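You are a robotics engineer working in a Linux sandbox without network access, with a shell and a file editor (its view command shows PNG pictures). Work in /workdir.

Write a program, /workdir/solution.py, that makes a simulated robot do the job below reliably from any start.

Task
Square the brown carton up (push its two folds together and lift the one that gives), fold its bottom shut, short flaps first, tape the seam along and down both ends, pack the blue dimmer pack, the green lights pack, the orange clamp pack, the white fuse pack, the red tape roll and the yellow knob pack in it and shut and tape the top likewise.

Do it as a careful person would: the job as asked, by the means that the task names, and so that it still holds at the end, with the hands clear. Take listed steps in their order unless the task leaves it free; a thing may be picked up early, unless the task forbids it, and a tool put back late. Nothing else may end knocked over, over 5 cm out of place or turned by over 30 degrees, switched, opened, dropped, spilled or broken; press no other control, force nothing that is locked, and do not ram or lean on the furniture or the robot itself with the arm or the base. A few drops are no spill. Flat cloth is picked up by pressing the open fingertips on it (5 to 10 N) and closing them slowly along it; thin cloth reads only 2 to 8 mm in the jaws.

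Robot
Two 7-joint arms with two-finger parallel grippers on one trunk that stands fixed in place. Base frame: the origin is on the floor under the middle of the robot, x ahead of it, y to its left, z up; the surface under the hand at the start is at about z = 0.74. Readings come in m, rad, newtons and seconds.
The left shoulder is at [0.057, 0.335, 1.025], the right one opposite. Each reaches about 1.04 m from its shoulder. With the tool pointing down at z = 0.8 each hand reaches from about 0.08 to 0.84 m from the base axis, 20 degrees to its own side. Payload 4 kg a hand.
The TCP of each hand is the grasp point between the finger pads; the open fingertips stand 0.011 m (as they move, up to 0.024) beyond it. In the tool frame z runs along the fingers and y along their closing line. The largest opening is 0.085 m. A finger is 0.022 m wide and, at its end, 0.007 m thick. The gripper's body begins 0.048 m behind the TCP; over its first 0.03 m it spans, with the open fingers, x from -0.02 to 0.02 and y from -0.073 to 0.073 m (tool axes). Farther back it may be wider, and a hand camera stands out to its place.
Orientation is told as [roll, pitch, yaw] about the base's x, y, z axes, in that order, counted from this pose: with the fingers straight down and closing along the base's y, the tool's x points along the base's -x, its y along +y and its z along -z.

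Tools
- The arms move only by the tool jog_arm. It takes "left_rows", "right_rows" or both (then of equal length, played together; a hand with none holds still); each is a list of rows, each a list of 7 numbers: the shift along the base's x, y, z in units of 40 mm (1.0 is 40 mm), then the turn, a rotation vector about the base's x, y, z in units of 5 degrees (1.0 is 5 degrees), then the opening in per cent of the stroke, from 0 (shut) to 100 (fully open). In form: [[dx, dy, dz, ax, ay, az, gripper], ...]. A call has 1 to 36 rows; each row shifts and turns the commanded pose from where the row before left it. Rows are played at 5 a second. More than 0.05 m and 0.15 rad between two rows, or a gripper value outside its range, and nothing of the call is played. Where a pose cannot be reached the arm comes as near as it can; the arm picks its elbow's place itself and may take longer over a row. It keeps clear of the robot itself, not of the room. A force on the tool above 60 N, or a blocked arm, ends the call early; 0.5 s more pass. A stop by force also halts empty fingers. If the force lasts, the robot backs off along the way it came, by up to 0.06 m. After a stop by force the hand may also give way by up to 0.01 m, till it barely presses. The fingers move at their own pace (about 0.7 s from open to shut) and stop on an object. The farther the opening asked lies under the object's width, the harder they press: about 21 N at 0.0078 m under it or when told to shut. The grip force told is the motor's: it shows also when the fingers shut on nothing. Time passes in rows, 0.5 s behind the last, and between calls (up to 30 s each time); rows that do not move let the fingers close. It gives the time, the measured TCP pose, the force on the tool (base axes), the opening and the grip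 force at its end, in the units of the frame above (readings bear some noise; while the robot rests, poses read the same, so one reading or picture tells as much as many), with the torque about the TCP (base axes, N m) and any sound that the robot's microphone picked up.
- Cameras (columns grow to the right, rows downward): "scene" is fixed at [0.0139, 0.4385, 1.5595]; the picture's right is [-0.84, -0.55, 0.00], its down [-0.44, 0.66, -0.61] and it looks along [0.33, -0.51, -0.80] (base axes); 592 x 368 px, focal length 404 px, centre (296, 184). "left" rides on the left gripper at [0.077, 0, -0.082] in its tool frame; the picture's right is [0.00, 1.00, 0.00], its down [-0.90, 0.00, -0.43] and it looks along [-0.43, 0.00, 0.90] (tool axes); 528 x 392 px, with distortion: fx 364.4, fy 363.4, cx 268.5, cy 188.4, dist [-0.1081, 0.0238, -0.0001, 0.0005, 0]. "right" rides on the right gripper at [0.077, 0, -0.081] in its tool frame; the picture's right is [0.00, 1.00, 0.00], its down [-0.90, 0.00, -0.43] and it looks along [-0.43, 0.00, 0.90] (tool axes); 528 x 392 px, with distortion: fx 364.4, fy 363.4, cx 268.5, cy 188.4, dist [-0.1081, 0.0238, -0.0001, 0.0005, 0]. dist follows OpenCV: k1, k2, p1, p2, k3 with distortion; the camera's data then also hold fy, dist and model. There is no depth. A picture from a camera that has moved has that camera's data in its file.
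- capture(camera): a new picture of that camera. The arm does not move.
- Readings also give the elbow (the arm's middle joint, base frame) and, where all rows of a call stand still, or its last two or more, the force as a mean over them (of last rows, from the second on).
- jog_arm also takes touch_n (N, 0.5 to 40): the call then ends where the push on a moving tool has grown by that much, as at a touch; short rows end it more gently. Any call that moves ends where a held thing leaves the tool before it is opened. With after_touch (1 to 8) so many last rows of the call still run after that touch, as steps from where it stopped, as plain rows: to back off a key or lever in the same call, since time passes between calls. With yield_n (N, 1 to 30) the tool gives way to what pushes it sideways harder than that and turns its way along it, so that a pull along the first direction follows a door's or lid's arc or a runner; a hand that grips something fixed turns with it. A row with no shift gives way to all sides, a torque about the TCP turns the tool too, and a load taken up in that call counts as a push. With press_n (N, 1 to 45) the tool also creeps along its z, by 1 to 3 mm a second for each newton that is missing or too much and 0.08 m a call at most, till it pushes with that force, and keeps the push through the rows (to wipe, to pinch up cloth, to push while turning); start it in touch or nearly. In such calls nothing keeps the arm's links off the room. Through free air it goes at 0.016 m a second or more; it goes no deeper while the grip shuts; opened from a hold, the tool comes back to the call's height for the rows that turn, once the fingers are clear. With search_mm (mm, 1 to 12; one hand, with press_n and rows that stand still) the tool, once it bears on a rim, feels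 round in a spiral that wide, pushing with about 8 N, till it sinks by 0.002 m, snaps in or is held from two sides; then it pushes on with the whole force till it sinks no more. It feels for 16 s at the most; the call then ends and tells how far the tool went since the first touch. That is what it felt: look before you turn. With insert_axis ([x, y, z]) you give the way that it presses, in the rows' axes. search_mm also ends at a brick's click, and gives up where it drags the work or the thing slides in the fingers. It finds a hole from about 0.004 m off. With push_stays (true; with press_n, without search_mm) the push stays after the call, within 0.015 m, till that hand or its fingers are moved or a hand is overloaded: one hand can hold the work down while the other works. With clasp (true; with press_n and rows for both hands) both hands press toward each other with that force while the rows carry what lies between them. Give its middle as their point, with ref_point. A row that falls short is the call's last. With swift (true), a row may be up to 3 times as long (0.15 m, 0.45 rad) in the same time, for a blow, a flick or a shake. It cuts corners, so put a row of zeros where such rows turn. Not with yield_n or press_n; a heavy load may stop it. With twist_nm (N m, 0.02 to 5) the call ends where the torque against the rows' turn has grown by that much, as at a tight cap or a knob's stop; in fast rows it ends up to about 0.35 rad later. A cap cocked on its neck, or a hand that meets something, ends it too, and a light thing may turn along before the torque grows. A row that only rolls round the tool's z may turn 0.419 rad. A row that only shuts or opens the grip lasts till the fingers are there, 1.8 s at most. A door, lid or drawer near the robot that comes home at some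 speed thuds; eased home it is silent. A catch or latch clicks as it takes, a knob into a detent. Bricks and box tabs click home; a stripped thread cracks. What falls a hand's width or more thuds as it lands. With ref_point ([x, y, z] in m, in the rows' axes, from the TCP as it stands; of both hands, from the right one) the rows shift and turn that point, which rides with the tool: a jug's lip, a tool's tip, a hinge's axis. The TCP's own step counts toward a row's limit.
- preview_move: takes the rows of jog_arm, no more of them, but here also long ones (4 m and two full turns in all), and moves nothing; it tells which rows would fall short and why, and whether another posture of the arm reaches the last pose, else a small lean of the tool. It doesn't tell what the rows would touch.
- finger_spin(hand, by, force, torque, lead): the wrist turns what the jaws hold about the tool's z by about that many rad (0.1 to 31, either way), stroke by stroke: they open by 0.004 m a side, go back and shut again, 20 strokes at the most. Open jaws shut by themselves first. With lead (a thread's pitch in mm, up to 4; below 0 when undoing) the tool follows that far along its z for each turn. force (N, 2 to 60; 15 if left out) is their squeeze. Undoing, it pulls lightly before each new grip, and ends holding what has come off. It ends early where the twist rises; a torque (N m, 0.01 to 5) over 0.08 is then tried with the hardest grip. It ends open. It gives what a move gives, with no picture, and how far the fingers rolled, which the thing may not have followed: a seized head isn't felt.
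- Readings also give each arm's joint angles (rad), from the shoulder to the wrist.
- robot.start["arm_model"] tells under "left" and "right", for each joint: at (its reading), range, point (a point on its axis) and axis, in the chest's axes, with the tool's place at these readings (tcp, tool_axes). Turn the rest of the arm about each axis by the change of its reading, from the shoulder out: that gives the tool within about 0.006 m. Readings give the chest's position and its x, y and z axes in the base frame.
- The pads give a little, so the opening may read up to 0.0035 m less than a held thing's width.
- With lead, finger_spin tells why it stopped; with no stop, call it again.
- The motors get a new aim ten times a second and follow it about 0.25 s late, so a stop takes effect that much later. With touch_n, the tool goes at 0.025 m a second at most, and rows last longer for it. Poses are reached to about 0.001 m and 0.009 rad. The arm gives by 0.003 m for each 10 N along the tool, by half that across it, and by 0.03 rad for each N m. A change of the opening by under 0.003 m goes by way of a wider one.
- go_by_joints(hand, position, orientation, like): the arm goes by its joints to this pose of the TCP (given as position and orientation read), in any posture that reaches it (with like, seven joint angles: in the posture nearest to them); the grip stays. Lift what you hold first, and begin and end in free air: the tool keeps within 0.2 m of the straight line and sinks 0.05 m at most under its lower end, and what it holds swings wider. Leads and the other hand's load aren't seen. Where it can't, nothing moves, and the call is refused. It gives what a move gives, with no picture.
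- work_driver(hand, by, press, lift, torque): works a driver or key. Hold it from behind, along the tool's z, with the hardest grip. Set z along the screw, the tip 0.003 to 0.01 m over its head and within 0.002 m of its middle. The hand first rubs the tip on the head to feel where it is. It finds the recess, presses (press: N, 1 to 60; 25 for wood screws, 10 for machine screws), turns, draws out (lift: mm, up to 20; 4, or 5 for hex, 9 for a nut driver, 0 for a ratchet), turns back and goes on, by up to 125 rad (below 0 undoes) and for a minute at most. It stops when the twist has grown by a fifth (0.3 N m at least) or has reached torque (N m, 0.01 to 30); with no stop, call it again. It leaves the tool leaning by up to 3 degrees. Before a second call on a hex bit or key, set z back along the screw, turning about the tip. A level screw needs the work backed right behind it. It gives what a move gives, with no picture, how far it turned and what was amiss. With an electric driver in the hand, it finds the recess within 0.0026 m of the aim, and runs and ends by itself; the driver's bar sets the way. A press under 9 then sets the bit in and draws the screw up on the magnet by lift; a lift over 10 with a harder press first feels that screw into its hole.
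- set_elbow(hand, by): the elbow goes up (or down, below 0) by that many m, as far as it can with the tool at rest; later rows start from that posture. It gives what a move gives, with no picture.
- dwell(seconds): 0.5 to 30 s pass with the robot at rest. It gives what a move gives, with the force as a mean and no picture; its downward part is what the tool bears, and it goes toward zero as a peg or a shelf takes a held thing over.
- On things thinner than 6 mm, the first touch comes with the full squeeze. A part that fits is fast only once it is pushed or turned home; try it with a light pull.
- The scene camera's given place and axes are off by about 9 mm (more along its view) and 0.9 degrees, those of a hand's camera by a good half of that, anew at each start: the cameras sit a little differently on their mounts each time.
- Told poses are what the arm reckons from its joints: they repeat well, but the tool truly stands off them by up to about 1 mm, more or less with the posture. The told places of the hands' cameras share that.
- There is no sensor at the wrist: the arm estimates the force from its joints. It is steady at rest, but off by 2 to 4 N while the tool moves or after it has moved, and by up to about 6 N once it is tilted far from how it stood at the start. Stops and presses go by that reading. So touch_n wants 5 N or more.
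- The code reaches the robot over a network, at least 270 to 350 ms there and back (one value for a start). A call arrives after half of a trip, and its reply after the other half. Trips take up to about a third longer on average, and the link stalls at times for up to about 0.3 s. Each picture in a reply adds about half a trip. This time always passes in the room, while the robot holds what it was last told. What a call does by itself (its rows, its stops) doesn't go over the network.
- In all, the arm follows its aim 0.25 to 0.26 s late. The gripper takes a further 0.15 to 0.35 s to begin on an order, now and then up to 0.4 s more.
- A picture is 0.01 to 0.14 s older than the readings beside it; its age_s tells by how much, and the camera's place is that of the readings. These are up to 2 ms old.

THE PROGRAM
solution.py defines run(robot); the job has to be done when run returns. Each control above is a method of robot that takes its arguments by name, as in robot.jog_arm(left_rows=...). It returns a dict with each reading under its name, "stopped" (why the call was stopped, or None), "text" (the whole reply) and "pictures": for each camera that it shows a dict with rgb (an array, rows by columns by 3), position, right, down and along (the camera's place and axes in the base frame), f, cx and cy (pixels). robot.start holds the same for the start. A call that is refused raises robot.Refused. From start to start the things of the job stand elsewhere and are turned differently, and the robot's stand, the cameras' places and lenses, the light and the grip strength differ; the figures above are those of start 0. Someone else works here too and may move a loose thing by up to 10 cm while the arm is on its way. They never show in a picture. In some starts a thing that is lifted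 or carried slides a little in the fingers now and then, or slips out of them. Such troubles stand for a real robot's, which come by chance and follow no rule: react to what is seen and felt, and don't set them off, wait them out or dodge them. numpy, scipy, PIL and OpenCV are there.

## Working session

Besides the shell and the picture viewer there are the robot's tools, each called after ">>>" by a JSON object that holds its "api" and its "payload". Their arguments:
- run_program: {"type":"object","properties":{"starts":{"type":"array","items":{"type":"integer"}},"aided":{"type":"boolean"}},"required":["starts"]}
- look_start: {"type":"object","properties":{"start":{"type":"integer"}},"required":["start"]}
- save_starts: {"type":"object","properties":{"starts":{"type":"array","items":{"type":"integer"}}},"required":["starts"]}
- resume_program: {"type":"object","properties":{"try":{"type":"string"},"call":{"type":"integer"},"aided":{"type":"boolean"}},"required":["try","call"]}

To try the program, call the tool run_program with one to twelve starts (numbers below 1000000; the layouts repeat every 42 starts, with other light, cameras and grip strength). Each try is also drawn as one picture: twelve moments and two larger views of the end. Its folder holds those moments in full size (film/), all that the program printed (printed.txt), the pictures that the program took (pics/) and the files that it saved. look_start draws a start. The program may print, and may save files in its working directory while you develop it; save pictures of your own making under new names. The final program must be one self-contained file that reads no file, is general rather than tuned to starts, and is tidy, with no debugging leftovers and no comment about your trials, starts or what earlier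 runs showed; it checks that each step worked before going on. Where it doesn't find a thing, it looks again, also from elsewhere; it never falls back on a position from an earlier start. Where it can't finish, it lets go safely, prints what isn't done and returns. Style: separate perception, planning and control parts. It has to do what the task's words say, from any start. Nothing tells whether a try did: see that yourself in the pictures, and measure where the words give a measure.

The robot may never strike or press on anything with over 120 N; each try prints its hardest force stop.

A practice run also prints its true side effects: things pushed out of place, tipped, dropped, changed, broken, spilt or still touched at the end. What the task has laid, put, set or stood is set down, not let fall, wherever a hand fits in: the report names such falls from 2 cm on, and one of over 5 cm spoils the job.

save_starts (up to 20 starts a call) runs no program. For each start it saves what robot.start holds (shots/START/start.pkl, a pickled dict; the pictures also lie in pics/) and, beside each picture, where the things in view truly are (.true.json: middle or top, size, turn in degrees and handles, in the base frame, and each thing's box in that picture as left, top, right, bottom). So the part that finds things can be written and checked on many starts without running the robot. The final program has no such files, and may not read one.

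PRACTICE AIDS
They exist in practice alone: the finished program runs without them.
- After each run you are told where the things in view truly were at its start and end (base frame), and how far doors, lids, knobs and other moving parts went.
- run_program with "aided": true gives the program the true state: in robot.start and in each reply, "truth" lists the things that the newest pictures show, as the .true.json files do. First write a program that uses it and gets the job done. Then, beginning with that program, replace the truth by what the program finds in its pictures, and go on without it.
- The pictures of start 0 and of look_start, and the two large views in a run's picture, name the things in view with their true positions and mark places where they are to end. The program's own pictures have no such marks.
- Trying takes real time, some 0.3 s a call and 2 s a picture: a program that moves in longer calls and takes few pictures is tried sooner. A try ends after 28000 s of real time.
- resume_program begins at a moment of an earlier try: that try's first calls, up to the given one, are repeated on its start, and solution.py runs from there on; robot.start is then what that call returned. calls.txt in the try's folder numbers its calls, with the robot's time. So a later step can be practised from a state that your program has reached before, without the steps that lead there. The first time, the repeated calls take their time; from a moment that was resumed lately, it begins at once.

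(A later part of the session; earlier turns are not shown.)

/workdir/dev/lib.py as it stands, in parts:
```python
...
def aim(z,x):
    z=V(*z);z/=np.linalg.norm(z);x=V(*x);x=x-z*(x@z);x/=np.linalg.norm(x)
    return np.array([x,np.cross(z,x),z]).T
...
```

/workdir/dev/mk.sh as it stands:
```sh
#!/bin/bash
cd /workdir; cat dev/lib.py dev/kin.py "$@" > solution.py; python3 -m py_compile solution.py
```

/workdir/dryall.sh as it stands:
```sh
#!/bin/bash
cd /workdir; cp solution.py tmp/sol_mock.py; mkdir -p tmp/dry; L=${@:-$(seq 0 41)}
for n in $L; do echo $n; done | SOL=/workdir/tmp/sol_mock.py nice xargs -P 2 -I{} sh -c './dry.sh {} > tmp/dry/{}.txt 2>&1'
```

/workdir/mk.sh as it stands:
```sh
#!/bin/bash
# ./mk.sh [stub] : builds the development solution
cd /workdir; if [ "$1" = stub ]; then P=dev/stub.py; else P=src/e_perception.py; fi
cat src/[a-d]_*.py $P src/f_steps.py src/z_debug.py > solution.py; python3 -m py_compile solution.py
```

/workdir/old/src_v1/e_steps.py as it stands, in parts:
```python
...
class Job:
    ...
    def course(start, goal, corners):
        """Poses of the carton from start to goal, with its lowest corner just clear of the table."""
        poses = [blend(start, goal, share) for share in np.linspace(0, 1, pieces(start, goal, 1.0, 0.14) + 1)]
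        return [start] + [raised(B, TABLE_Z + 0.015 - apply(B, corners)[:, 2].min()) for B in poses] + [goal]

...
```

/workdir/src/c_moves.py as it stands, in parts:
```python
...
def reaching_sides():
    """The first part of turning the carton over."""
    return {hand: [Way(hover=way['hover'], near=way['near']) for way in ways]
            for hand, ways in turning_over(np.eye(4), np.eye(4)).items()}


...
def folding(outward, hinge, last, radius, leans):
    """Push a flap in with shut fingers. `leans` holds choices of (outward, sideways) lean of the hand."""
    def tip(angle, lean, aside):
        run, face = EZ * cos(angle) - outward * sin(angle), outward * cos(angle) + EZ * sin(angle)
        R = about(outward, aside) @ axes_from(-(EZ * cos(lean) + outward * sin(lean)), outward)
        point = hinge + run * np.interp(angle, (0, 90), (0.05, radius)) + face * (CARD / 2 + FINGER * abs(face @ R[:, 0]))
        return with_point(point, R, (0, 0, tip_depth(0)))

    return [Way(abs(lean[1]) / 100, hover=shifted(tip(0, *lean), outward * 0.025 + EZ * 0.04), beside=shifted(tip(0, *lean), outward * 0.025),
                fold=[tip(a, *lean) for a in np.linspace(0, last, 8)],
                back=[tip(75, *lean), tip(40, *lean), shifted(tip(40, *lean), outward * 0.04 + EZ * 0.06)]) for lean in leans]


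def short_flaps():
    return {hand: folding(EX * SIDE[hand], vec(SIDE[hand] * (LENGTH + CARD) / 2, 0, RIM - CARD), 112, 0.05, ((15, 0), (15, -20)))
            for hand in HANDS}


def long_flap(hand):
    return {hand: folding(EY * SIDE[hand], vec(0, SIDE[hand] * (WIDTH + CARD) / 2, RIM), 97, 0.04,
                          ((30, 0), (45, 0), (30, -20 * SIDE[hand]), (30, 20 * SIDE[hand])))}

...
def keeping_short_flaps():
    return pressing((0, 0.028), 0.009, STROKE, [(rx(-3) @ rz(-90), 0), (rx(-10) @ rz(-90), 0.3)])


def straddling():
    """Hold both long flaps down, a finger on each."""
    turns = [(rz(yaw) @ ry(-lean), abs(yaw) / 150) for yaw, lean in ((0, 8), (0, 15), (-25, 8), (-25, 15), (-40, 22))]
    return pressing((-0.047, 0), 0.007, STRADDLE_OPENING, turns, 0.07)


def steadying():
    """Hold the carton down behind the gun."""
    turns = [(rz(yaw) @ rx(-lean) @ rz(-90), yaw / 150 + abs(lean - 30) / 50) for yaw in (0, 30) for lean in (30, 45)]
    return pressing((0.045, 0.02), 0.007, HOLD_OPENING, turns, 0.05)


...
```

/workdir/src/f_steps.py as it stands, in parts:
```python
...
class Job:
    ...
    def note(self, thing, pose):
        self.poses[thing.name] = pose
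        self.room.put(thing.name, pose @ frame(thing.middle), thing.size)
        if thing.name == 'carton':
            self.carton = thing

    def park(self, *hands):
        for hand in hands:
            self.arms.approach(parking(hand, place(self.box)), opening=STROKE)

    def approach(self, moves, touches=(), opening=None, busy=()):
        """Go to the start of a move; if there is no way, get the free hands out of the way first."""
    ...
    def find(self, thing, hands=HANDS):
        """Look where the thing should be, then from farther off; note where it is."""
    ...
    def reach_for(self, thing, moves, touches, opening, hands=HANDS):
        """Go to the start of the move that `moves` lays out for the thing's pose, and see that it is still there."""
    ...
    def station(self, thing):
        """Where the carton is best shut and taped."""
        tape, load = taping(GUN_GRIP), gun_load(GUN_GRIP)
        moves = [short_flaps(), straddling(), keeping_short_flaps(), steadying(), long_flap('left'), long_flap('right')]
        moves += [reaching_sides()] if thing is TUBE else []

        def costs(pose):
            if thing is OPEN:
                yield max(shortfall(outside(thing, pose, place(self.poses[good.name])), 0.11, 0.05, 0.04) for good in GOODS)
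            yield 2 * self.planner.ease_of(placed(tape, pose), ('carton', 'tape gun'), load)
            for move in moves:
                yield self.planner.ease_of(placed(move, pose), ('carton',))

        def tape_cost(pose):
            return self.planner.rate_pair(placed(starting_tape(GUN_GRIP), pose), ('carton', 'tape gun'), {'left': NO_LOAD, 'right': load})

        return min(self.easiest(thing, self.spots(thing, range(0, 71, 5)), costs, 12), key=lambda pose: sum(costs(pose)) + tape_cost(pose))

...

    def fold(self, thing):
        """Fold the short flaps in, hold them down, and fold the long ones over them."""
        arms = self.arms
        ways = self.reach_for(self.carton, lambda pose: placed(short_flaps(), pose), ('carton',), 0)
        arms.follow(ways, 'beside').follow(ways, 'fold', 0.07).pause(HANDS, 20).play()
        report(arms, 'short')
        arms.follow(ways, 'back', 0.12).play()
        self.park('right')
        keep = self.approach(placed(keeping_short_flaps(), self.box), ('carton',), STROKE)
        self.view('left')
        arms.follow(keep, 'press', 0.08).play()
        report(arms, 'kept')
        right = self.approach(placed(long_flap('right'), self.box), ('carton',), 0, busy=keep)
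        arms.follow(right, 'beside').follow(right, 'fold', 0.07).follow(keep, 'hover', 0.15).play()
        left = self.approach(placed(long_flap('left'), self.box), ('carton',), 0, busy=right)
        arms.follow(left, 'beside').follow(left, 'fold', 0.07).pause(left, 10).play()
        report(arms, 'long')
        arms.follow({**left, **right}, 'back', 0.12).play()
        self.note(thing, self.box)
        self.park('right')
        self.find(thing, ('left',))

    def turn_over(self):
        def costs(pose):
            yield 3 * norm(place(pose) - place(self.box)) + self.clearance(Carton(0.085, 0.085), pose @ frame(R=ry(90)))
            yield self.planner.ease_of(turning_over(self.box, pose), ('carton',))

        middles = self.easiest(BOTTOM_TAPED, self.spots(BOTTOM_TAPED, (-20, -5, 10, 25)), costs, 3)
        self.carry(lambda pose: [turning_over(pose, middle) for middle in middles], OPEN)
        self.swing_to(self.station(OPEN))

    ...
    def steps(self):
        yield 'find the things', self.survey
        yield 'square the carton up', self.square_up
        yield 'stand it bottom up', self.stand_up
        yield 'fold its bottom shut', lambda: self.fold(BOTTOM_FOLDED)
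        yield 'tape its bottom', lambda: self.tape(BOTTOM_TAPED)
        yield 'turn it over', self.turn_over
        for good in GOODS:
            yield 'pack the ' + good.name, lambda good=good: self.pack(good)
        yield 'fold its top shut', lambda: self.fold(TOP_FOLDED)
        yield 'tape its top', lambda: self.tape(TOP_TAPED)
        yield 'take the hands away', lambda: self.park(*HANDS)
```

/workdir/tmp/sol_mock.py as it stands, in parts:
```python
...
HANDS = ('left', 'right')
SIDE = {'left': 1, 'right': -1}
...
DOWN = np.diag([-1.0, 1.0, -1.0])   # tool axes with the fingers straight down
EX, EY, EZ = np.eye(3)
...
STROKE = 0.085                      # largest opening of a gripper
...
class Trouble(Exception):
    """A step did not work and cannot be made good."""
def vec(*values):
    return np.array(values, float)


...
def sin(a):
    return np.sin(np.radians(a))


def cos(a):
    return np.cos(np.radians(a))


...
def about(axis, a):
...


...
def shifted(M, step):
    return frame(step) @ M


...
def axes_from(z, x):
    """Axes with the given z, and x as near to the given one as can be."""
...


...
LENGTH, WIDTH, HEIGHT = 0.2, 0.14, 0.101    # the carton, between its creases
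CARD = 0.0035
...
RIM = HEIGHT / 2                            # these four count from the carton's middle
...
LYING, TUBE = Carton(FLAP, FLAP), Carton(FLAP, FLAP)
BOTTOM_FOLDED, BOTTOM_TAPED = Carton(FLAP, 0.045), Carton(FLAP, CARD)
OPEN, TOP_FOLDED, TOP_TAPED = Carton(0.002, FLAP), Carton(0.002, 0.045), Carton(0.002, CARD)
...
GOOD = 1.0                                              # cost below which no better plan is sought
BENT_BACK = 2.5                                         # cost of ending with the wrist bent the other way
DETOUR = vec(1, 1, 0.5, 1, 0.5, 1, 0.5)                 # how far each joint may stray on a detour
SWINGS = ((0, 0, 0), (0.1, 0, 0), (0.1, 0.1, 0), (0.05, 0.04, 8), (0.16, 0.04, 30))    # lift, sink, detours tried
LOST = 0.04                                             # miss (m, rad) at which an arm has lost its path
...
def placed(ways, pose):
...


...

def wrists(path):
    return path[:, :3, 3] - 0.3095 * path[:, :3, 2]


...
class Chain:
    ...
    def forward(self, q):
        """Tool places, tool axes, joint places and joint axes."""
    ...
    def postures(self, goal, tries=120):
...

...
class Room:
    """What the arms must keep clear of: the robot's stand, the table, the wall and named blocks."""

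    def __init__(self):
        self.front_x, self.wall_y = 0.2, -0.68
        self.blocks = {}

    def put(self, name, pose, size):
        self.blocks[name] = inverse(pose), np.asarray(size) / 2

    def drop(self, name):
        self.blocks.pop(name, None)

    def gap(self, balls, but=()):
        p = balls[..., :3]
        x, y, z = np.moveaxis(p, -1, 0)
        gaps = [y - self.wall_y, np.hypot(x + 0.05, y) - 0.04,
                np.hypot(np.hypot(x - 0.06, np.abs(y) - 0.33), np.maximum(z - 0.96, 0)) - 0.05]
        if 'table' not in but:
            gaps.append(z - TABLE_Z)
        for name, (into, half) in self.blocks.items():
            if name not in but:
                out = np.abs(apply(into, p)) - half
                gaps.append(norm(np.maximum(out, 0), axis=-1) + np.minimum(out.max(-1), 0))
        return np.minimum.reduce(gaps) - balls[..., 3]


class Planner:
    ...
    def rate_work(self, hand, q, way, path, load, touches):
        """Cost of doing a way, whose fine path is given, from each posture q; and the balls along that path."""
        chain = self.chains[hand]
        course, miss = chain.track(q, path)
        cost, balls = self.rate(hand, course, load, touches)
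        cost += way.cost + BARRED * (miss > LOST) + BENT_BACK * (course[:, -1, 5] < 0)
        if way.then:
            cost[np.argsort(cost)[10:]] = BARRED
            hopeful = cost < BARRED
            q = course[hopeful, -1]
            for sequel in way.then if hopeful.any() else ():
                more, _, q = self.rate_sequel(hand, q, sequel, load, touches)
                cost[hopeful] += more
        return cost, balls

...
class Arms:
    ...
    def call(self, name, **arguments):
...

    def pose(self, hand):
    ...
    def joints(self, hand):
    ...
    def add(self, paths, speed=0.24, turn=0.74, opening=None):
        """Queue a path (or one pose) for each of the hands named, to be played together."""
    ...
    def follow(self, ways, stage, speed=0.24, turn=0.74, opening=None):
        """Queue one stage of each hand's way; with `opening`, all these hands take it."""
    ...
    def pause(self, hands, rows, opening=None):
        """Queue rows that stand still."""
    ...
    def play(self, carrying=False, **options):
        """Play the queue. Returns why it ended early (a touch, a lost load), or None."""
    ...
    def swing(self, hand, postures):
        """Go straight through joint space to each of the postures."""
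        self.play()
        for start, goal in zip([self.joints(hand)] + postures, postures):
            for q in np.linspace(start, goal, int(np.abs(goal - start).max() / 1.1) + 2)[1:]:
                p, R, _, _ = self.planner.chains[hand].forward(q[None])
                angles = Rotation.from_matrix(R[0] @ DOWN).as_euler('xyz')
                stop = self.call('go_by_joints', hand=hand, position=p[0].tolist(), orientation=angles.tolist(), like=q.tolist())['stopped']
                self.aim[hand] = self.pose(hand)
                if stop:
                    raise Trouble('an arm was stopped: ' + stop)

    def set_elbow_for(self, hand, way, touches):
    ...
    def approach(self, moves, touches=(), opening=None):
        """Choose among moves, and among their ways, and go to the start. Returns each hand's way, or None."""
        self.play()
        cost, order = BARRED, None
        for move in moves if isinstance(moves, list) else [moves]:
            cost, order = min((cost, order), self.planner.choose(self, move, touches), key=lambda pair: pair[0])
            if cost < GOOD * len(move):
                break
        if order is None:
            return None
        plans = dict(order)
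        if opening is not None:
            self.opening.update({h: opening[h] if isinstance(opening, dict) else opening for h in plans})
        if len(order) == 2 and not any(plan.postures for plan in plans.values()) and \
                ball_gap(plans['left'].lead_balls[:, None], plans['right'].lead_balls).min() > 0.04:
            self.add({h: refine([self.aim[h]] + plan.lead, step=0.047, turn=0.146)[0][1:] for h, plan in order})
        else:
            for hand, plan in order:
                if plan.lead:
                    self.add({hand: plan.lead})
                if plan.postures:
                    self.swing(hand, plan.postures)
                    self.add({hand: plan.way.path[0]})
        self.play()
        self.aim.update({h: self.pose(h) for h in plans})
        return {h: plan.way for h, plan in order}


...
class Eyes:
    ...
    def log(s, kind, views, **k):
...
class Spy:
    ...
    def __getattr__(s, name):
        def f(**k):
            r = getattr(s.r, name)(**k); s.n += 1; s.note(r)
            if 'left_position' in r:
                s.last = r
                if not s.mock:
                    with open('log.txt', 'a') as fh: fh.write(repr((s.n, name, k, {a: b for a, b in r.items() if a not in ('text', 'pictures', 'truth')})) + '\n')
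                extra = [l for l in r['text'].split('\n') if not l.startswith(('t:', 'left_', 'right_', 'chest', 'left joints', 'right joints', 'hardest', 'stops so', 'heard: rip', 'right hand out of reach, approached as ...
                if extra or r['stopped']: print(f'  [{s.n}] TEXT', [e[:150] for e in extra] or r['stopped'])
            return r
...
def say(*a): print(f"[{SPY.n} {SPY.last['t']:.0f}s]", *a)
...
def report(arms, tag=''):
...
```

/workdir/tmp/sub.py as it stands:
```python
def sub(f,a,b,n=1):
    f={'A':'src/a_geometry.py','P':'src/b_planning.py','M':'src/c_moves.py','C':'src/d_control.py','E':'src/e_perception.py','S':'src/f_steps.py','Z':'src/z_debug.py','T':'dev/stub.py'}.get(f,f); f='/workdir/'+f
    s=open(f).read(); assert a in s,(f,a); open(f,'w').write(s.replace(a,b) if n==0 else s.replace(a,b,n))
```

```bash
cd /workdir && grep -h "over\|short\|long" runs/040_start61/out.txt runs/039_start61/out.txt runs/037_start61/out.txt | cut -c1-230; python3 - <<'E'
import re
for r in ('048_start19','048_start37'):
    L=[eval(l.replace('array','').replace('np.float64','')) for l in open(f'/workdir/runs/{r}/log.txt')]
    for n,name,k,rd in L[-9:]:
        print(r,n,name,{a:[round(x,2) for x in b] for a,b in k.items() if a in('like','position')},'R',[round(x,2) for x in rd['right_joint angles']],[round(x,2) for x in rd['right_position']],'L',[round(x,2) for x in rd['left_position']], rd['stopped'])
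E
tail -3 runs/048_start19/calls.txt | cut -c1-400
```

```text
[35 97s] over [0.349, -0.105, 0.861] -139.0 90 bbf=-1.5 fbf=-1.5 lbf=145.0 lw=87.1 rbf=161.5 L F[-1.2 -1.9  2.6] e[-1.9 -1.8  0.9] w0.0 R F[3.2 1.2 1.5] e[ 0.3 -0.5  0.7] w0.0
[37 100s] short [0.349, -0.106, 0.861] -139.0 90 bbf=-1.5 fbf=-1.4 lbf=93.6 lw=87.2 rbf=96.3 L F[ 0.5 -0.2  0.4] e[-0.9 -1.   0.7] w0.0 R F[0.8 1.4 0.3] e[-0.5 -0.9 -0.3] w0.0
[46 128s] long [0.353, -0.114, 0.861] -138.0 90 bbf=90.5 btf=3.8 fbf=90.4 ftf=-2.1 lbf=92.8 lw=87.2 rbf=95.4 L F[-1.   5.4 13.8] e[-0.3  0.1  6.4] w0.0 R F[ 1.7 -4.7 13.1] e[ 1.6 -0.8  5.3] w0.0
[49 133s] long [0.352, -0.112, 0.861] -138.0 90 bbf=50.3 btf=2.0 fbf=50.1 ftf=-0.7 lbf=90.6 lw=87.2 rbf=95.4 L F[3.4 1.3 0.9] e[ 0.2  0.4 -0.3] w0.0 R F[ 0.6  1.  -1.2] e[-0.  -1.   0.5] w0.0
[49 133s] CHECKPOINT long 49
[11 31s] over [0.373, -0.239, 0.743] -90.0 1 lw=135.0 L F[ 0.2 -0.5 -0.7] e[-0.1 -0.6 -0.2] w60.1 R F[ 0.8 -2.9  9.5] e[0.  1.2 3.4] w86.4
[37 103s] over [0.337, -0.136, 0.866] -138.0 92 bbf=-4.8 fbf=-1.3 lbf=138.6 lw=91.8 rbf=168.9 L F[-1.5 -1.   3.5] e[-3.3 -2.5  0.4] w0.0 R F[4.1 3.3 6.8] e[2.1 1.1 2.1] w0.0
[39 106s] short [0.342, -0.138, 0.861] -138.0 90 bbf=-1.5 fbf=-1.3 lbf=81.8 lw=87.8 rbf=100.0 L F[ 1.1  0.7 -0.3] e[-1.4 -1.1  1.1] w0.0 R F[ 1.6 -0.6 -0.6] e[-0.2  0.2 -0.3] w0.0
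[7 27s] over [0.383, -0.229, 0.742] -85.0 0 lw=2.5 L F[ 0.6 -0.4  0.4] e[0.3 0.6 0.1] w60.1 R F[-0.7  0.2  0.2] e[-0.4  0.4 -1.1] w85.2
048_start19 61 jog_arm {} R [2.05, -0.18, 2.28, 1.64, 0.31, 1.36, -1.39] [0.41, -0.5, 1.08] L [0.38, -0.07, 1.17] None
048_start19 63 jog_arm {} R [1.54, -0.43, 2.11, 2.2, 0.42, 0.55, 0.3] [0.36, -0.54, 0.89] L [0.38, -0.07, 1.17] None
048_start19 65 jog_arm {} R [2.0, -0.64, 2.72, 2.31, 0.78, 0.09, 0.05] [0.36, -0.54, 0.77] L [0.38, -0.07, 1.17] None
048_start19 66 jog_arm {} R [2.0, -0.64, 2.72, 2.31, 0.78, 0.09, 0.05] [0.36, -0.54, 0.77] L [0.38, -0.07, 1.17] None
048_start19 67 jog_arm {} R [1.78, -0.5, 2.29, 2.14, 0.51, 0.5, 0.18] [0.41, -0.54, 0.87] L [0.38, -0.07, 1.17] None
048_start19 68 jog_arm {} R [1.77, -0.5, 2.28, 2.15, 0.51, 0.49, 0.18] [0.4, -0.54, 0.87] L [0.38, -0.07, 1.17] None
048_start19 69 jog_arm {} R [1.44, -0.3, 1.92, 1.93, 0.21, 0.9, 0.41] [0.4, -0.54, 1.0] L [0.38, -0.07, 1.17] None
048_start19 71 jog_arm {} R [1.44, -0.3, 1.92, 1.93, 0.21, 0.9, 0.41] [0.4, -0.54, 1.0] L [0.37, -0.05, 1.17] None
048_start19 73 jog_arm {} R [1.26, -0.19, 1.77, 1.68, 0.07, 1.21, 0.52] [0.4, -0.54, 1.1] L [0.36, -0.11, 1.0] None
048_start37 82 jog_arm {} R [-0.75, 0.46, 0.15, 1.47, -0.29, 1.08, 1.0] [0.45, -0.69, 0.99] L [0.41, -0.18, 1.16] None
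048_start37 84 jog_arm {} R [-0.75, 0.45, 0.15, 1.47, -0.29, 1.08, 1.0] [0.45, -0.69, 1.0] L [0.37, -0.15, 1.16] None
048_start37 86 go_by_joints {'position': [0.29, -0.07, 1.34], 'like': [-0.99, -0.13, -1.83, 1.01, -0.12, 1.5, -1.55]} R [-0.75, 0.45, 0.15, 1.47, -0.29, 1.08, 1.0] [0.45, -0.69, 1.0] L [0.29, -0.07, 1.34] None
048_start37 87 go_by_joints {'position': [0.36, -0.0, 1.37], 'like': [-0.36, 0.25, -1.57, 0.92, 0.28, 1.58, -0.59]} R [-0.75, 0.45, 0.15, 1.47, -0.29, 1.08, 1.0] [0.45, -0.69, 1.0] L [0.36, -0.0, 1.37] None
048_start37 88 go_by_joints {'position': [0.44, -0.09, 1.22], 'like': [0.26, 0.62, -1.31, 0.84, 0.68, 1.66, 0.38]} R [-0.75, 0.45, 0.15, 1.47, -0.29, 1.08, 1.0] [0.45, -0.69, 1.0] L [0.44, -0.09, 1.22] None
048_start37 89 go_by_joints {'position': [0.37, -0.22, 1.0], 'like': [0.89, 1.0, -1.05, 0.76, 1.08, 1.74, 1.34]} R [-0.75, 0.45, 0.15, 1.47, -0.29, 1.08, 1.0] [0.45, -0.69, 1.0] L [0.37, -0.22, 1.0] None
048_start37 90 jog_arm {} R [-0.74, 0.42, 0.16, 1.35, -0.27, 1.22, 0.96] [0.45, -0.69, 1.05] L [0.37, -0.22, 1.0] None
048_start37 91 go_by_joints {'position': [0.75, -0.4, 1.22], 'like': [-0.55, 0.42, -0.51, 1.19, -0.11, 0.74, 0.23]} R [-0.54, 0.41, -0.5, 1.19, -0.11, 0.75, 0.23] [0.75, -0.4, 1.22] L [0.37, -0.22, 1.0] None
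048_start37 92 go_by_joints {'position': [0.67, -0.01, 1.56], 'like': [-0.36, 0.41, -1.18, 1.02, 0.05, 0.27, -0.49]} R [-0.37, 0.4, -0.99, 1.02, -0.01, 0.63, -0.41] [0.7, -0.06, 1.42] L [0.37, -0.22, 1.0] stopped (right hand): the arm was blocked; the commanded pose is now the measured one
71 212.8 s jog_arm
72 213.2 s capture
73 218.4 s jog_arm
```

View /workdir/runs/048_start37/film.png

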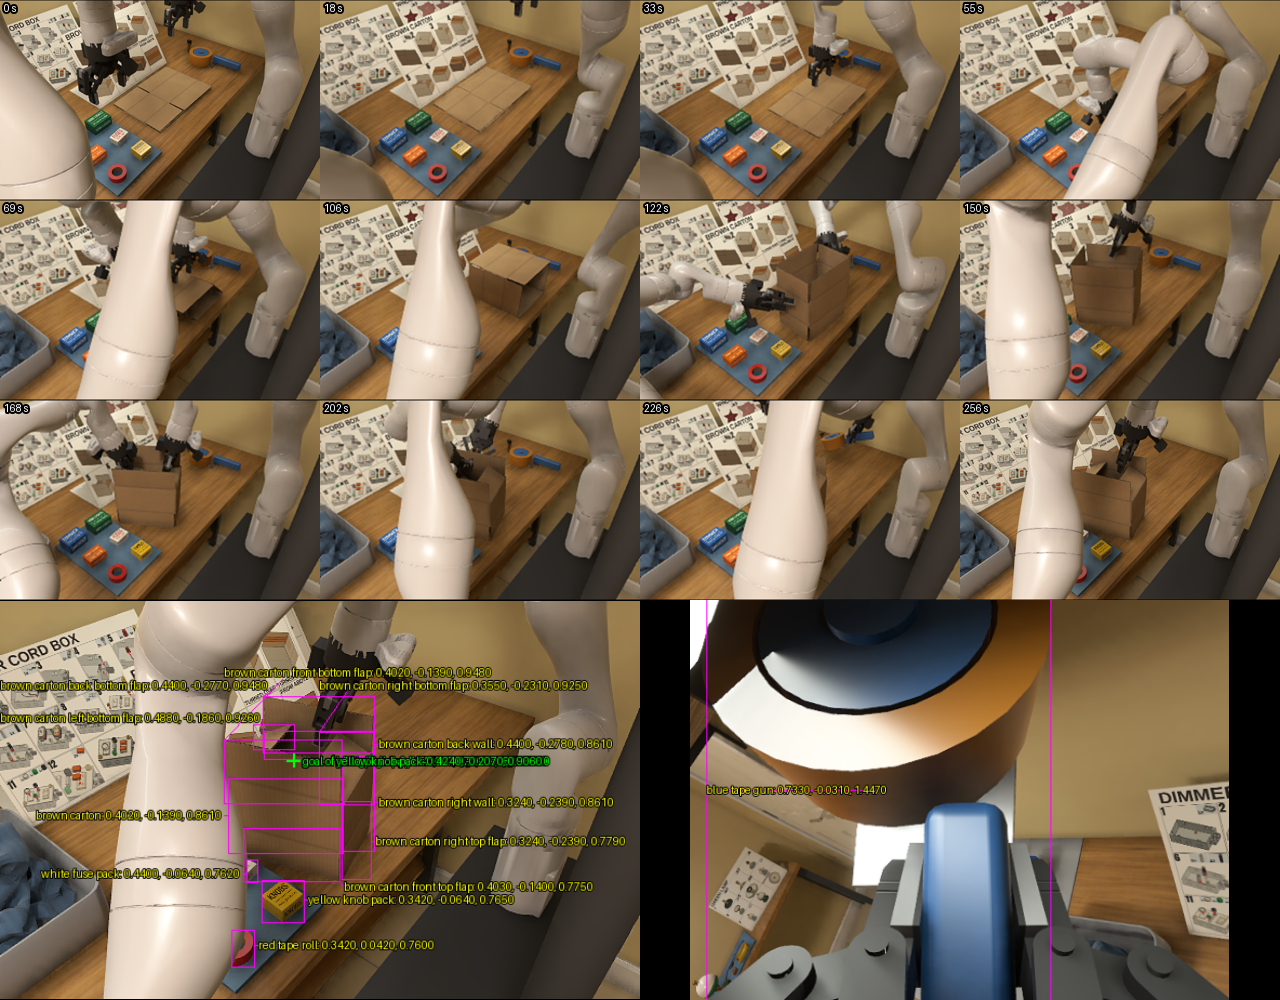

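```bash
cd /workdir && python3 - <<'E'
exec(open('/workdir/tmp/sub.py').read())
sub('M',"""        R = about(outward, aside) @ axes_from(-(EZ * cos(lean) + outward * sin(lean)), outward)
""","""        lean = np.interp(angle, (110, 135), (lean, 9))
        R = about(outward, aside) @ axes_from(-(EZ * cos(lean) + outward * sin(lean)), outward)
""")
sub('M',"""                fold=[tip(a, *lean) for a in np.linspace(0, last, 8)],
                back=[tip(75, *lean), tip(40, *lean), shifted(tip(40, *lean), outward * 0.04 + EZ * 0.06)]) for lean in leans]""",
"""                fold=[tip(a, *lean) for a in np.linspace(0, last, 9)],
                back=[tip(a, *lean) for a in np.linspace(last, 40, 5)[1:]] + [shifted(tip(40, *lean), outward * 0.04 + EZ * 0.06)])
            for lean in leans]""")
sub('M',"""def short_flaps():
    return {hand: folding(EX * SIDE[hand], vec(SIDE[hand] * (LENGTH + CARD) / 2, 0, RIM - CARD), 112, 0.05, ((15, 0), (15, -20)))
            for hand in HANDS}


def long_flap(hand):
    return {hand: folding(EY * SIDE[hand], vec(0, SIDE[hand] * (WIDTH + CARD) / 2, RIM), 97, 0.04,
                          ((30, 0), (45, 0), (30, -20 * SIDE[hand]), (30, 20 * SIDE[hand])))}""",
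"""def short_flaps(empty):
    \"\"\"In the empty carton they can be folded so far that they stay level.\"\"\"
    last, leans = (152, ((15, 0),)) if empty else (112, ((15, 0), (15, -20)))
    return {hand: folding(EX * SIDE[hand], vec(SIDE[hand] * (LENGTH + CARD) / 2, 0, RIM - CARD), last, 0.05, leans) for hand in HANDS}


def long_flaps(*hands):
    return {hand: folding(EY * SIDE[hand], vec(0, SIDE[hand] * (WIDTH + CARD) / 2, RIM), 97, 0.04,
                          ((30, 0), (45, 0), (30, -20 * SIDE[hand]), (30, 20 * SIDE[hand]))) for hand in hands}""")
sub('S',"""        moves = [short_flaps(), straddling(), keeping_short_flaps(), steadying(), long_flap('left'), long_flap('right')]
        moves += [reaching_sides()] if thing is TUBE else []
""","""        moves = [short_flaps(thing is TUBE), straddling(), steadying(), long_flaps(*HANDS),
                 reaching_sides() if thing is TUBE else keeping_short_flaps()]
""")
s=open('src/f_steps.py').read()
a=s.index("    def fold(self, thing):"); b=s.index("    def turn_over(self):")
s=s[:a]+'''    def fold_short_flaps(self, empty):
        arms = self.arms
        ways = self.reach_for(self.carton, lambda pose: placed(short_flaps(empty), pose), ('carton',), 0)
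        arms.follow(ways, 'beside').follow(ways, 'fold', 0.07).pause(HANDS, 20).play()
        report(arms, 'short')
        arms.follow(ways, 'back', 0.12).play()

    def fold_bottom(self):
        """Both hands push at once, so that the light carton stays where it is."""
        arms = self.arms
        self.fold_short_flaps(empty=True)
        self.find(TUBE)
        ways = self.reach_for(TUBE, lambda pose: placed(long_flaps(*HANDS), pose), ('carton',), 0)
        arms.follow(ways, 'beside').follow(ways, 'fold', 0.06).pause(HANDS, 10).play()
        report(arms, 'long')
        arms.follow(ways, 'back', 0.12).play()
        self.note(BOTTOM_FOLDED, self.box)
        self.park('right')
        self.find(BOTTOM_FOLDED, ('left',))

    def fold_top(self):
        """The left hand keeps the short flaps down till the first long one lies on them."""
        arms = self.arms
        self.fold_short_flaps(empty=False)
        self.park('right')
        keep = self.reach_for(OPEN, lambda pose: placed(keeping_short_flaps(), pose), ('carton',), STROKE, ('left',))
        arms.follow(keep, 'press', 0.08).play()
        report(arms, 'kept')
        right = self.approach(placed(long_flaps('right'), self.box), ('carton',), 0, busy=keep)
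        arms.follow(right, 'beside').follow(right, 'fold', 0.07).follow(keep, 'hover', 0.15).play()
        left = self.approach(placed(long_flaps('left'), self.box), ('carton',), 0, busy=right)
        arms.follow(left, 'beside').follow(left, 'fold', 0.07).pause(left, 10).play()
        report(arms, 'long')
        arms.follow({**left, **right}, 'back', 0.12).play()
        self.note(TOP_FOLDED, self.box)
        self.park('right')
        self.find(TOP_FOLDED, ('left',))

'''+s[b:]
s=s.replace("lambda: self.fold(BOTTOM_FOLDED)","self.fold_bottom").replace("lambda: self.fold(TOP_FOLDED)","self.fold_top")
open('src/f_steps.py','w').write(s)
sub('P',"BARRED * (miss > LOST) + BENT_BACK * (course[:, -1, 5] < 0)\n","BARRED * (miss > LOST) + awkward(course[:, -1])\n")
sub('P',"BENT_BACK = 2.5                                         # cost of ending with the wrist bent the other way\n","")
sub('P',"def wrists(path):",'''def awkward(q):
    """Cost of ending in a posture from which other moves are hard to reach: shoulder wound up, wrist bent backward."""
    return 2 * np.maximum(0, np.abs(q[:, 0]) - 1.5) + 2.5 * (q[:, 5] < 0)


def wrists(path):''')
sub('P',"""        gaps = [y - self.wall_y, np.hypot(x + 0.05, y) - 0.04,""","""        gaps = [y - self.wall_y, np.hypot(x + 0.05, y) - 0.04, np.maximum(0.6 - x, 1.45 - z),""")
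sub('P',"the robot's stand, the table, the wall and named blocks.","the robot's stand, the table, the wall, the unseen air above, named blocks.")
sub('C',"""        \"\"\"Go straight through joint space to each of the postures.\"\"\"
        self.play()
        for start, goal in zip([self.joints(hand)] + postures, postures):
            for q in np.linspace(start, goal, int(np.abs(goal - start).max() / 1.1) + 2)[1:]:
                p, R, _, _ = self.planner.chains[hand].forward(q[None])
                angles = Rotation.from_matrix(R[0] @ DOWN).as_euler('xyz')
                stop = self.call('go_by_joints', hand=hand, position=p[0].tolist(), orientation=angles.tolist(), like=q.tolist())['stopped']
                self.aim[hand] = self.pose(hand)
                if stop:
                    raise Trouble('an arm was stopped: ' + stop)
""","""        \"\"\"Go straight through joint space to each of the postures. Returns whether the robot let it.\"\"\"
        self.play()
        for goal in postures:
            start = self.joints(hand)
            steps = np.linspace(start, goal, int(np.abs(goal - start).max() / 1.1) + 2)
            for before, q in zip(steps, steps[1:]):
                if not (self.go_to(hand, q) or self.go_to(hand, (before + q) / 2) and self.go_to(hand, q)):
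                    return False
        return True

    def go_to(self, hand, q):
        p, R, _, _ = self.planner.chains[hand].forward(q[None])
        angles = Rotation.from_matrix(R[0] @ DOWN).as_euler('xyz')
        try:
            stop = self.call('go_by_joints', hand=hand, position=p[0].tolist(), orientation=angles.tolist(), like=q.tolist())['stopped']
        except self.robot.Refused:
            return False
        self.aim[hand] = self.pose(hand)
        if stop:
            raise Trouble('an arm was stopped: ' + stop)
        return True
""")
sub('C',"""                if plan.postures:
                    self.swing(hand, plan.postures)
                    self.add({hand: plan.way.path[0]})
""","""                if plan.postures:
                    if not self.swing(hand, plan.postures):
                        return None
                    self.add({hand: plan.way.path[0]})
""")
sub('Z',"""            r = getattr(s.r, name)(**k); s.n += 1; s.note(r)
""","""            try: r = getattr(s.r, name)(**k)
            except s.Refused as e:
                s.n += 1; say('REFUSED', name, e, {a: np.round(b, 2) for a, b in k.items() if a in ('like', 'position')}, np.round(s.last[k.get('hand', 'left') + '_joint angles'], 2)); raise
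            s.n += 1; s.note(r)
""")
E
./mk.sh stub && ./dryall.sh 19 37 && tail -n 2 tmp/dry/19.txt tmp/dry/37.txt
```

```text
==> tmp/dry/19.txt <==
[278 631s] STEP 14 take the hands away call 278
[280 637s] DONE

==> tmp/dry/37.txt <==
[79 178s]   plan main tape 0.6s cost 100.0 []
[79 178s] FAILED (Trouble('the arms find no way to do it'), ['<lambda>', 'tape', 'approach'])
```

>>> {"api": "run_program", "payload": {"starts": [19,26,37], "aided": true}}

```text
start 19: the program ran to its end; ended at 775 s after 303 calls; force stops 0; side effects: none; picture: runs/049_start19/film.png
truly, at the start (base frame, m): brown carton middle [0.37, -0.125, 0.742], turned -90.0 degrees; blue dimmer pack middle [0.49, 0.192, 0.771], turned -88.0 degrees; brown carton inside top [0.325, -0.125, 0.813], turned -90.0 degrees; green lights pack middle [0.49, 0.086, 0.771], turned -92.0 degrees; orange clamp pack middle [0.39, 0.192, 0.766], turned -93.0 degrees; white fuse pack middle [0.39, 0.086, 0.762], turned -86.0 degrees; red tape roll middle [0.292, 0.192, 0.76], turned -90.0 degrees; yellow knob pack middle [0.292, 0.086, 0.765], turned -94.0 degrees; carton leaflet middle [0.66, -0.195, 0.873], turned -90.0 degrees; brown carton back top flap middle [0.456, -0.265, 0.751], turned to 0.0 degrees (shut 90.0, open 0.0); brown carton back wall middle [0.37, -0.265, 0.751], turned to 178.0 degrees (shut 90.0, open 0.0); brown carton front top flap middle [0.456, -0.125, 0.742], turned to 0.0 degrees (shut 90.0, open 0.0); brown carton left top flap middle [0.452, -0.095, 0.748], turned to 0.0 degrees (shut 90.0, open 0.0); brown carton left wall middle [0.37, -0.095, 0.748], turned to 2.0 degrees (shut 90.0, open 0.0); goods board middle [0.39, 0.14, 0.745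], turned -90.0 degrees; brown carton back bottom flap middle [0.284, -0.265, 0.751], turned to 0.0 degrees (shut 90.0, open 0.0)
truly, at the end (base frame, m): brown carton middle [0.319, -0.089, 0.792], turned 53.0 degrees; blue tape gun middle [0.406, -0.524, 0.769], turned 0.0 degrees; blue t-shirt middle [0.653, 0.383, 0.788], its own corners (two of the hem, then the upper outer ends) [[0.644, 0.477, 0.748], [0.672, 0.373, 0.746], [0.523, 0.463, 0.756], [0.712, 0.452, 0.745]], the middle of its top edge [0.62, 0.272, 0.748], 12% lying open
truly, parts that move: brown carton back top flap turns from 90 (shut) to 0 (open) degrees: 0 at the start, -15.4 to 90.3 on the way, 90.1 at the end; brown carton back wall turns from 90 (shut) to 0 (open) degrees: 178 at the start, 45 to 178 on the way, 92.5 at the end; brown carton front top flap turns from 90 (shut) to 0 (open) degrees: 0 at the start, -0.1 to 90.4 on the way, 90.3 at the end; brown carton left top flap turns from 90 (shut) to 0 (open) degrees: 0 at the start, -0.7 to 106.7 on the way, 90 at the end; brown carton left wall turns from 90 (shut) to 0 (open) degrees: 2 at the start, 2 to 135 on the way, 87.5 at the end; brown carton back bottom flap turns from 90 (shut) to 0 (open) degrees: 0 at the start, -0.3 to 90.3 on the way, 90 at the end; brown carton front bottom flap turns from 90 (shut) to 0 (open) degrees: 0 at the start, 0 to 90.4 on the way, 90 at the end; brown carton left bottom flap turns from 90 (shut) to 0 (open) degrees: 0 at the start, 0 to 151 on the way, 89.7 at the end

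start 26: the program ran to its end; ended at 468 s after 170 calls; force stops 1, the hardest at 79 N; side effects: ct dimmer is still touched; carton back top is still touched; carton front top is still touched; picture: runs/049_start26/film.png
truly, at the start (base frame, m): brown carton middle [0.479, -0.07, 0.742], turned -69.0 degrees; blue dimmer pack middle [0.59, 0.242, 0.771], turned -88.0 degrees; brown carton inside top [0.438, -0.086, 0.813], turned -69.0 degrees; green lights pack middle [0.59, 0.136, 0.771], turned -92.0 degrees; orange clamp pack middle [0.49, 0.242, 0.766], turned -93.0 degrees; white fuse pack middle [0.49, 0.136, 0.762], turned -86.0 degrees; red tape roll middle [0.392, 0.242, 0.76], turned -90.0 degrees; yellow knob pack middle [0.392, 0.136, 0.765], turned -94.0 degrees; goods board middle [0.49, 0.19, 0.745], turned -90.0 degrees; brown carton back wall middle [0.528, -0.202, 0.751], turned to 178.0 degrees (shut 90.0, open 0.0); brown carton back top flap middle [0.609, -0.171, 0.751], turned to 0.0 degrees (shut 90.0, open 0.0); brown carton back bottom flap middle [0.448, -0.232, 0.751], turned to 0.0 degrees (shut 90.0, open 0.0); brown carton left wall middle [0.469, -0.042, 0.748], turned to 2.0 degrees (shut 90.0, open 0.0); brown carton front top flap middle [0.56, -0.04, 0.742], turned to 0.0 degrees (shut 90.0, open 0.0); brown carton left top flap middle [0.546, -0.013, 0.748], turned to 0.0 degrees (shut 90.0, open 0.0); brown carton front bottom flap middle [0.399, -0.101, 0.742], turned to 0.0 degrees (shut 90.0, open 0.0)
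truly, at the end (base frame, m): brown carton middle [0.394, -0.02, 0.793], turned 40.0 degrees; blue dimmer pack middle [0.429, -0.126, 0.841], turned 40.0 degrees; brown carton inside top [0.439, -0.076, 0.748], turned 40.0 degrees; green lights pack middle [0.59, 0.136, 0.771], turned -92.0 degrees; orange clamp pack middle [0.49, 0.242, 0.766], turned -93.0 degrees; red tape roll middle [0.392, 0.242, 0.76], turned -90.0 degrees; brown carton back top flap middle [0.498, -0.137, 0.876], turned to -21.6 degrees (shut 90.0, open 0.0); brown carton left top flap middle [0.363, -0.139, 0.875], turned to -0.0 degrees (shut 90.0, open 0.0); brown carton front top flap middle [0.414, -0.045, 0.859], turned to 63.9 degrees (shut 90.0, open 0.0); brown carton back wall middle [0.49, -0.127, 0.792], turned to 92.7 degrees (shut 90.0, open 0.0); brown carton left wall middle [0.363, -0.139, 0.792], turned to 87.3 degrees (shut 90.0, open 0.0); brown carton left bottom flap middle [0.39, -0.115, 0.746], turned to 90.0 degrees (shut 90.0, open 0.0); brown carton back bottom flap middle [0.467, -0.099, 0.742], turned to 89.9 degrees (shut 90.0, open 0.0); brown carton front bottom flap middle [0.416, -0.048, 0.742], turned to 90.3 degrees (shut 90.0, open 0.0); brown carton right top flap middle [0.521, -0.008, 0.875], turned to -1.4 degrees (shut 90.0, open 0.0); carton leaflet middle [0.771, -0.134, 0.873], turned -88.0 degrees
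truly, parts that move: brown carton back wall turns from 90 (shut) to 0 (open) degrees: 178 at the start, 45 to 178 on the way, 92.7 at the end; brown carton back top flap turns from 90 (shut) to 0 (open) degrees: 0 at the start, -22.2 to 0.8 on the way, -21.6 at the end; brown carton back bottom flap turns from 90 (shut) to 0 (open) degrees: 0 at the start, -1.5 to 90.3 on the way, 89.9 at the end; brown carton left wall turns from 90 (shut) to 0 (open) degrees: 2 at the start, 2 to 135 on the way, 87.3 at the end; brown carton front top flap turns from 90 (shut) to 0 (open) degrees: 0 at the start, 0 to 64.8 on the way, 63.9 at the end; brown carton left top flap turns from 90 (shut) to 0 (open) degrees: 0 at the start, 0 to 0 on the way, -0 at the end; brown carton front bottom flap turns from 90 (shut) to 0 (open) degrees: 0 at the start, -1.5 to 90.4 on the way, 90.3 at the end; brown carton left bottom flap turns from 90 (shut) to 0 (open) degrees: 0 at the start, 0 to 149.5 on the way, 90 at the end

start 37: the program ran to its end; ended at 741 s after 282 calls; force stops 0; side effects: none; picture: runs/049_start37/film.png
truly, at the start (base frame, m): brown carton middle [0.473, -0.278, 0.742], turned -91.0 degrees; blue dimmer pack middle [0.54, 0.042, 0.771], turned -88.0 degrees; brown carton inside top [0.429, -0.277, 0.813], turned -91.0 degrees; green lights pack middle [0.54, -0.064, 0.771], turned -92.0 degrees; orange clamp pack middle [0.44, 0.042, 0.766], turned -93.0 degrees; white fuse pack middle [0.44, -0.064, 0.762], turned -86.0 degrees; red tape roll middle [0.342, 0.042, 0.76], turned -90.0 degrees; yellow knob pack middle [0.342, -0.064, 0.765], turned -94.0 degrees; brown carton back wall middle [0.47, -0.418, 0.751], turned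 to 178.0 degrees (shut 90.0, open 0.0); brown carton back bottom flap middle [0.384, -0.416, 0.751], turned to 0.0 degrees (shut 90.0, open 0.0); brown carton back top flap middle [0.556, -0.42, 0.751], turned to 0.0 degrees (shut 90.0, open 0.0); goods board middle [0.44, -0.01, 0.745], turned -90.0 degrees; carton leaflet middle [0.71, -0.345, 0.873], turned -90.0 degrees; brown carton left wall middle [0.474, -0.248, 0.748], turned to 2.0 degrees (shut 90.0, open 0.0); brown carton front bottom flap middle [0.387, -0.276, 0.742], turned to 0.0 degrees (shut 90.0, open 0.0); brown carton front top flap middle [0.56, -0.28, 0.742], turned to 0.0 degrees (shut 90.0, open 0.0)
truly, at the end (base frame, m): brown carton middle [0.402, -0.217, 0.792], turned 41.0 degrees; blue tape gun middle [0.451, -0.676, 0.769], turned 0.0 degrees
truly, parts that move: brown carton back wall turns from 90 (shut) to 0 (open) degrees: 178 at the start, 45 to 178 on the way, 91.4 at the end; brown carton back bottom flap turns from 90 (shut) to 0 (open) degrees: 0 at the start, 0 to 90.4 on the way, 90 at the end; brown carton back top flap turns from 90 (shut) to 0 (open) degrees: 0 at the start, -16.6 to 90.3 on the way, 90.2 at the end; brown carton left wall turns from 90 (shut) to 0 (open) degrees: 2 at the start, 2 to 135 on the way, 88.6 at the end; brown carton front bottom flap turns from 90 (shut) to 0 (open) degrees: 0 at the start, -0.1 to 90.4 on the way, 90 at the end; brown carton front top flap turns from 90 (shut) to 0 (open) degrees: 0 at the start, -15 to 90.3 on the way, 90.3 at the end; brown carton left bottom flap turns from 90 (shut) to 0 (open) degrees: 0 at the start, 0 to 147.7 on the way, 89.7 at the end; brown carton left top flap turns from 90 (shut) to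 0 (open) degrees: 0 at the start, 0 to 106.6 on the way, 90 at the end
```

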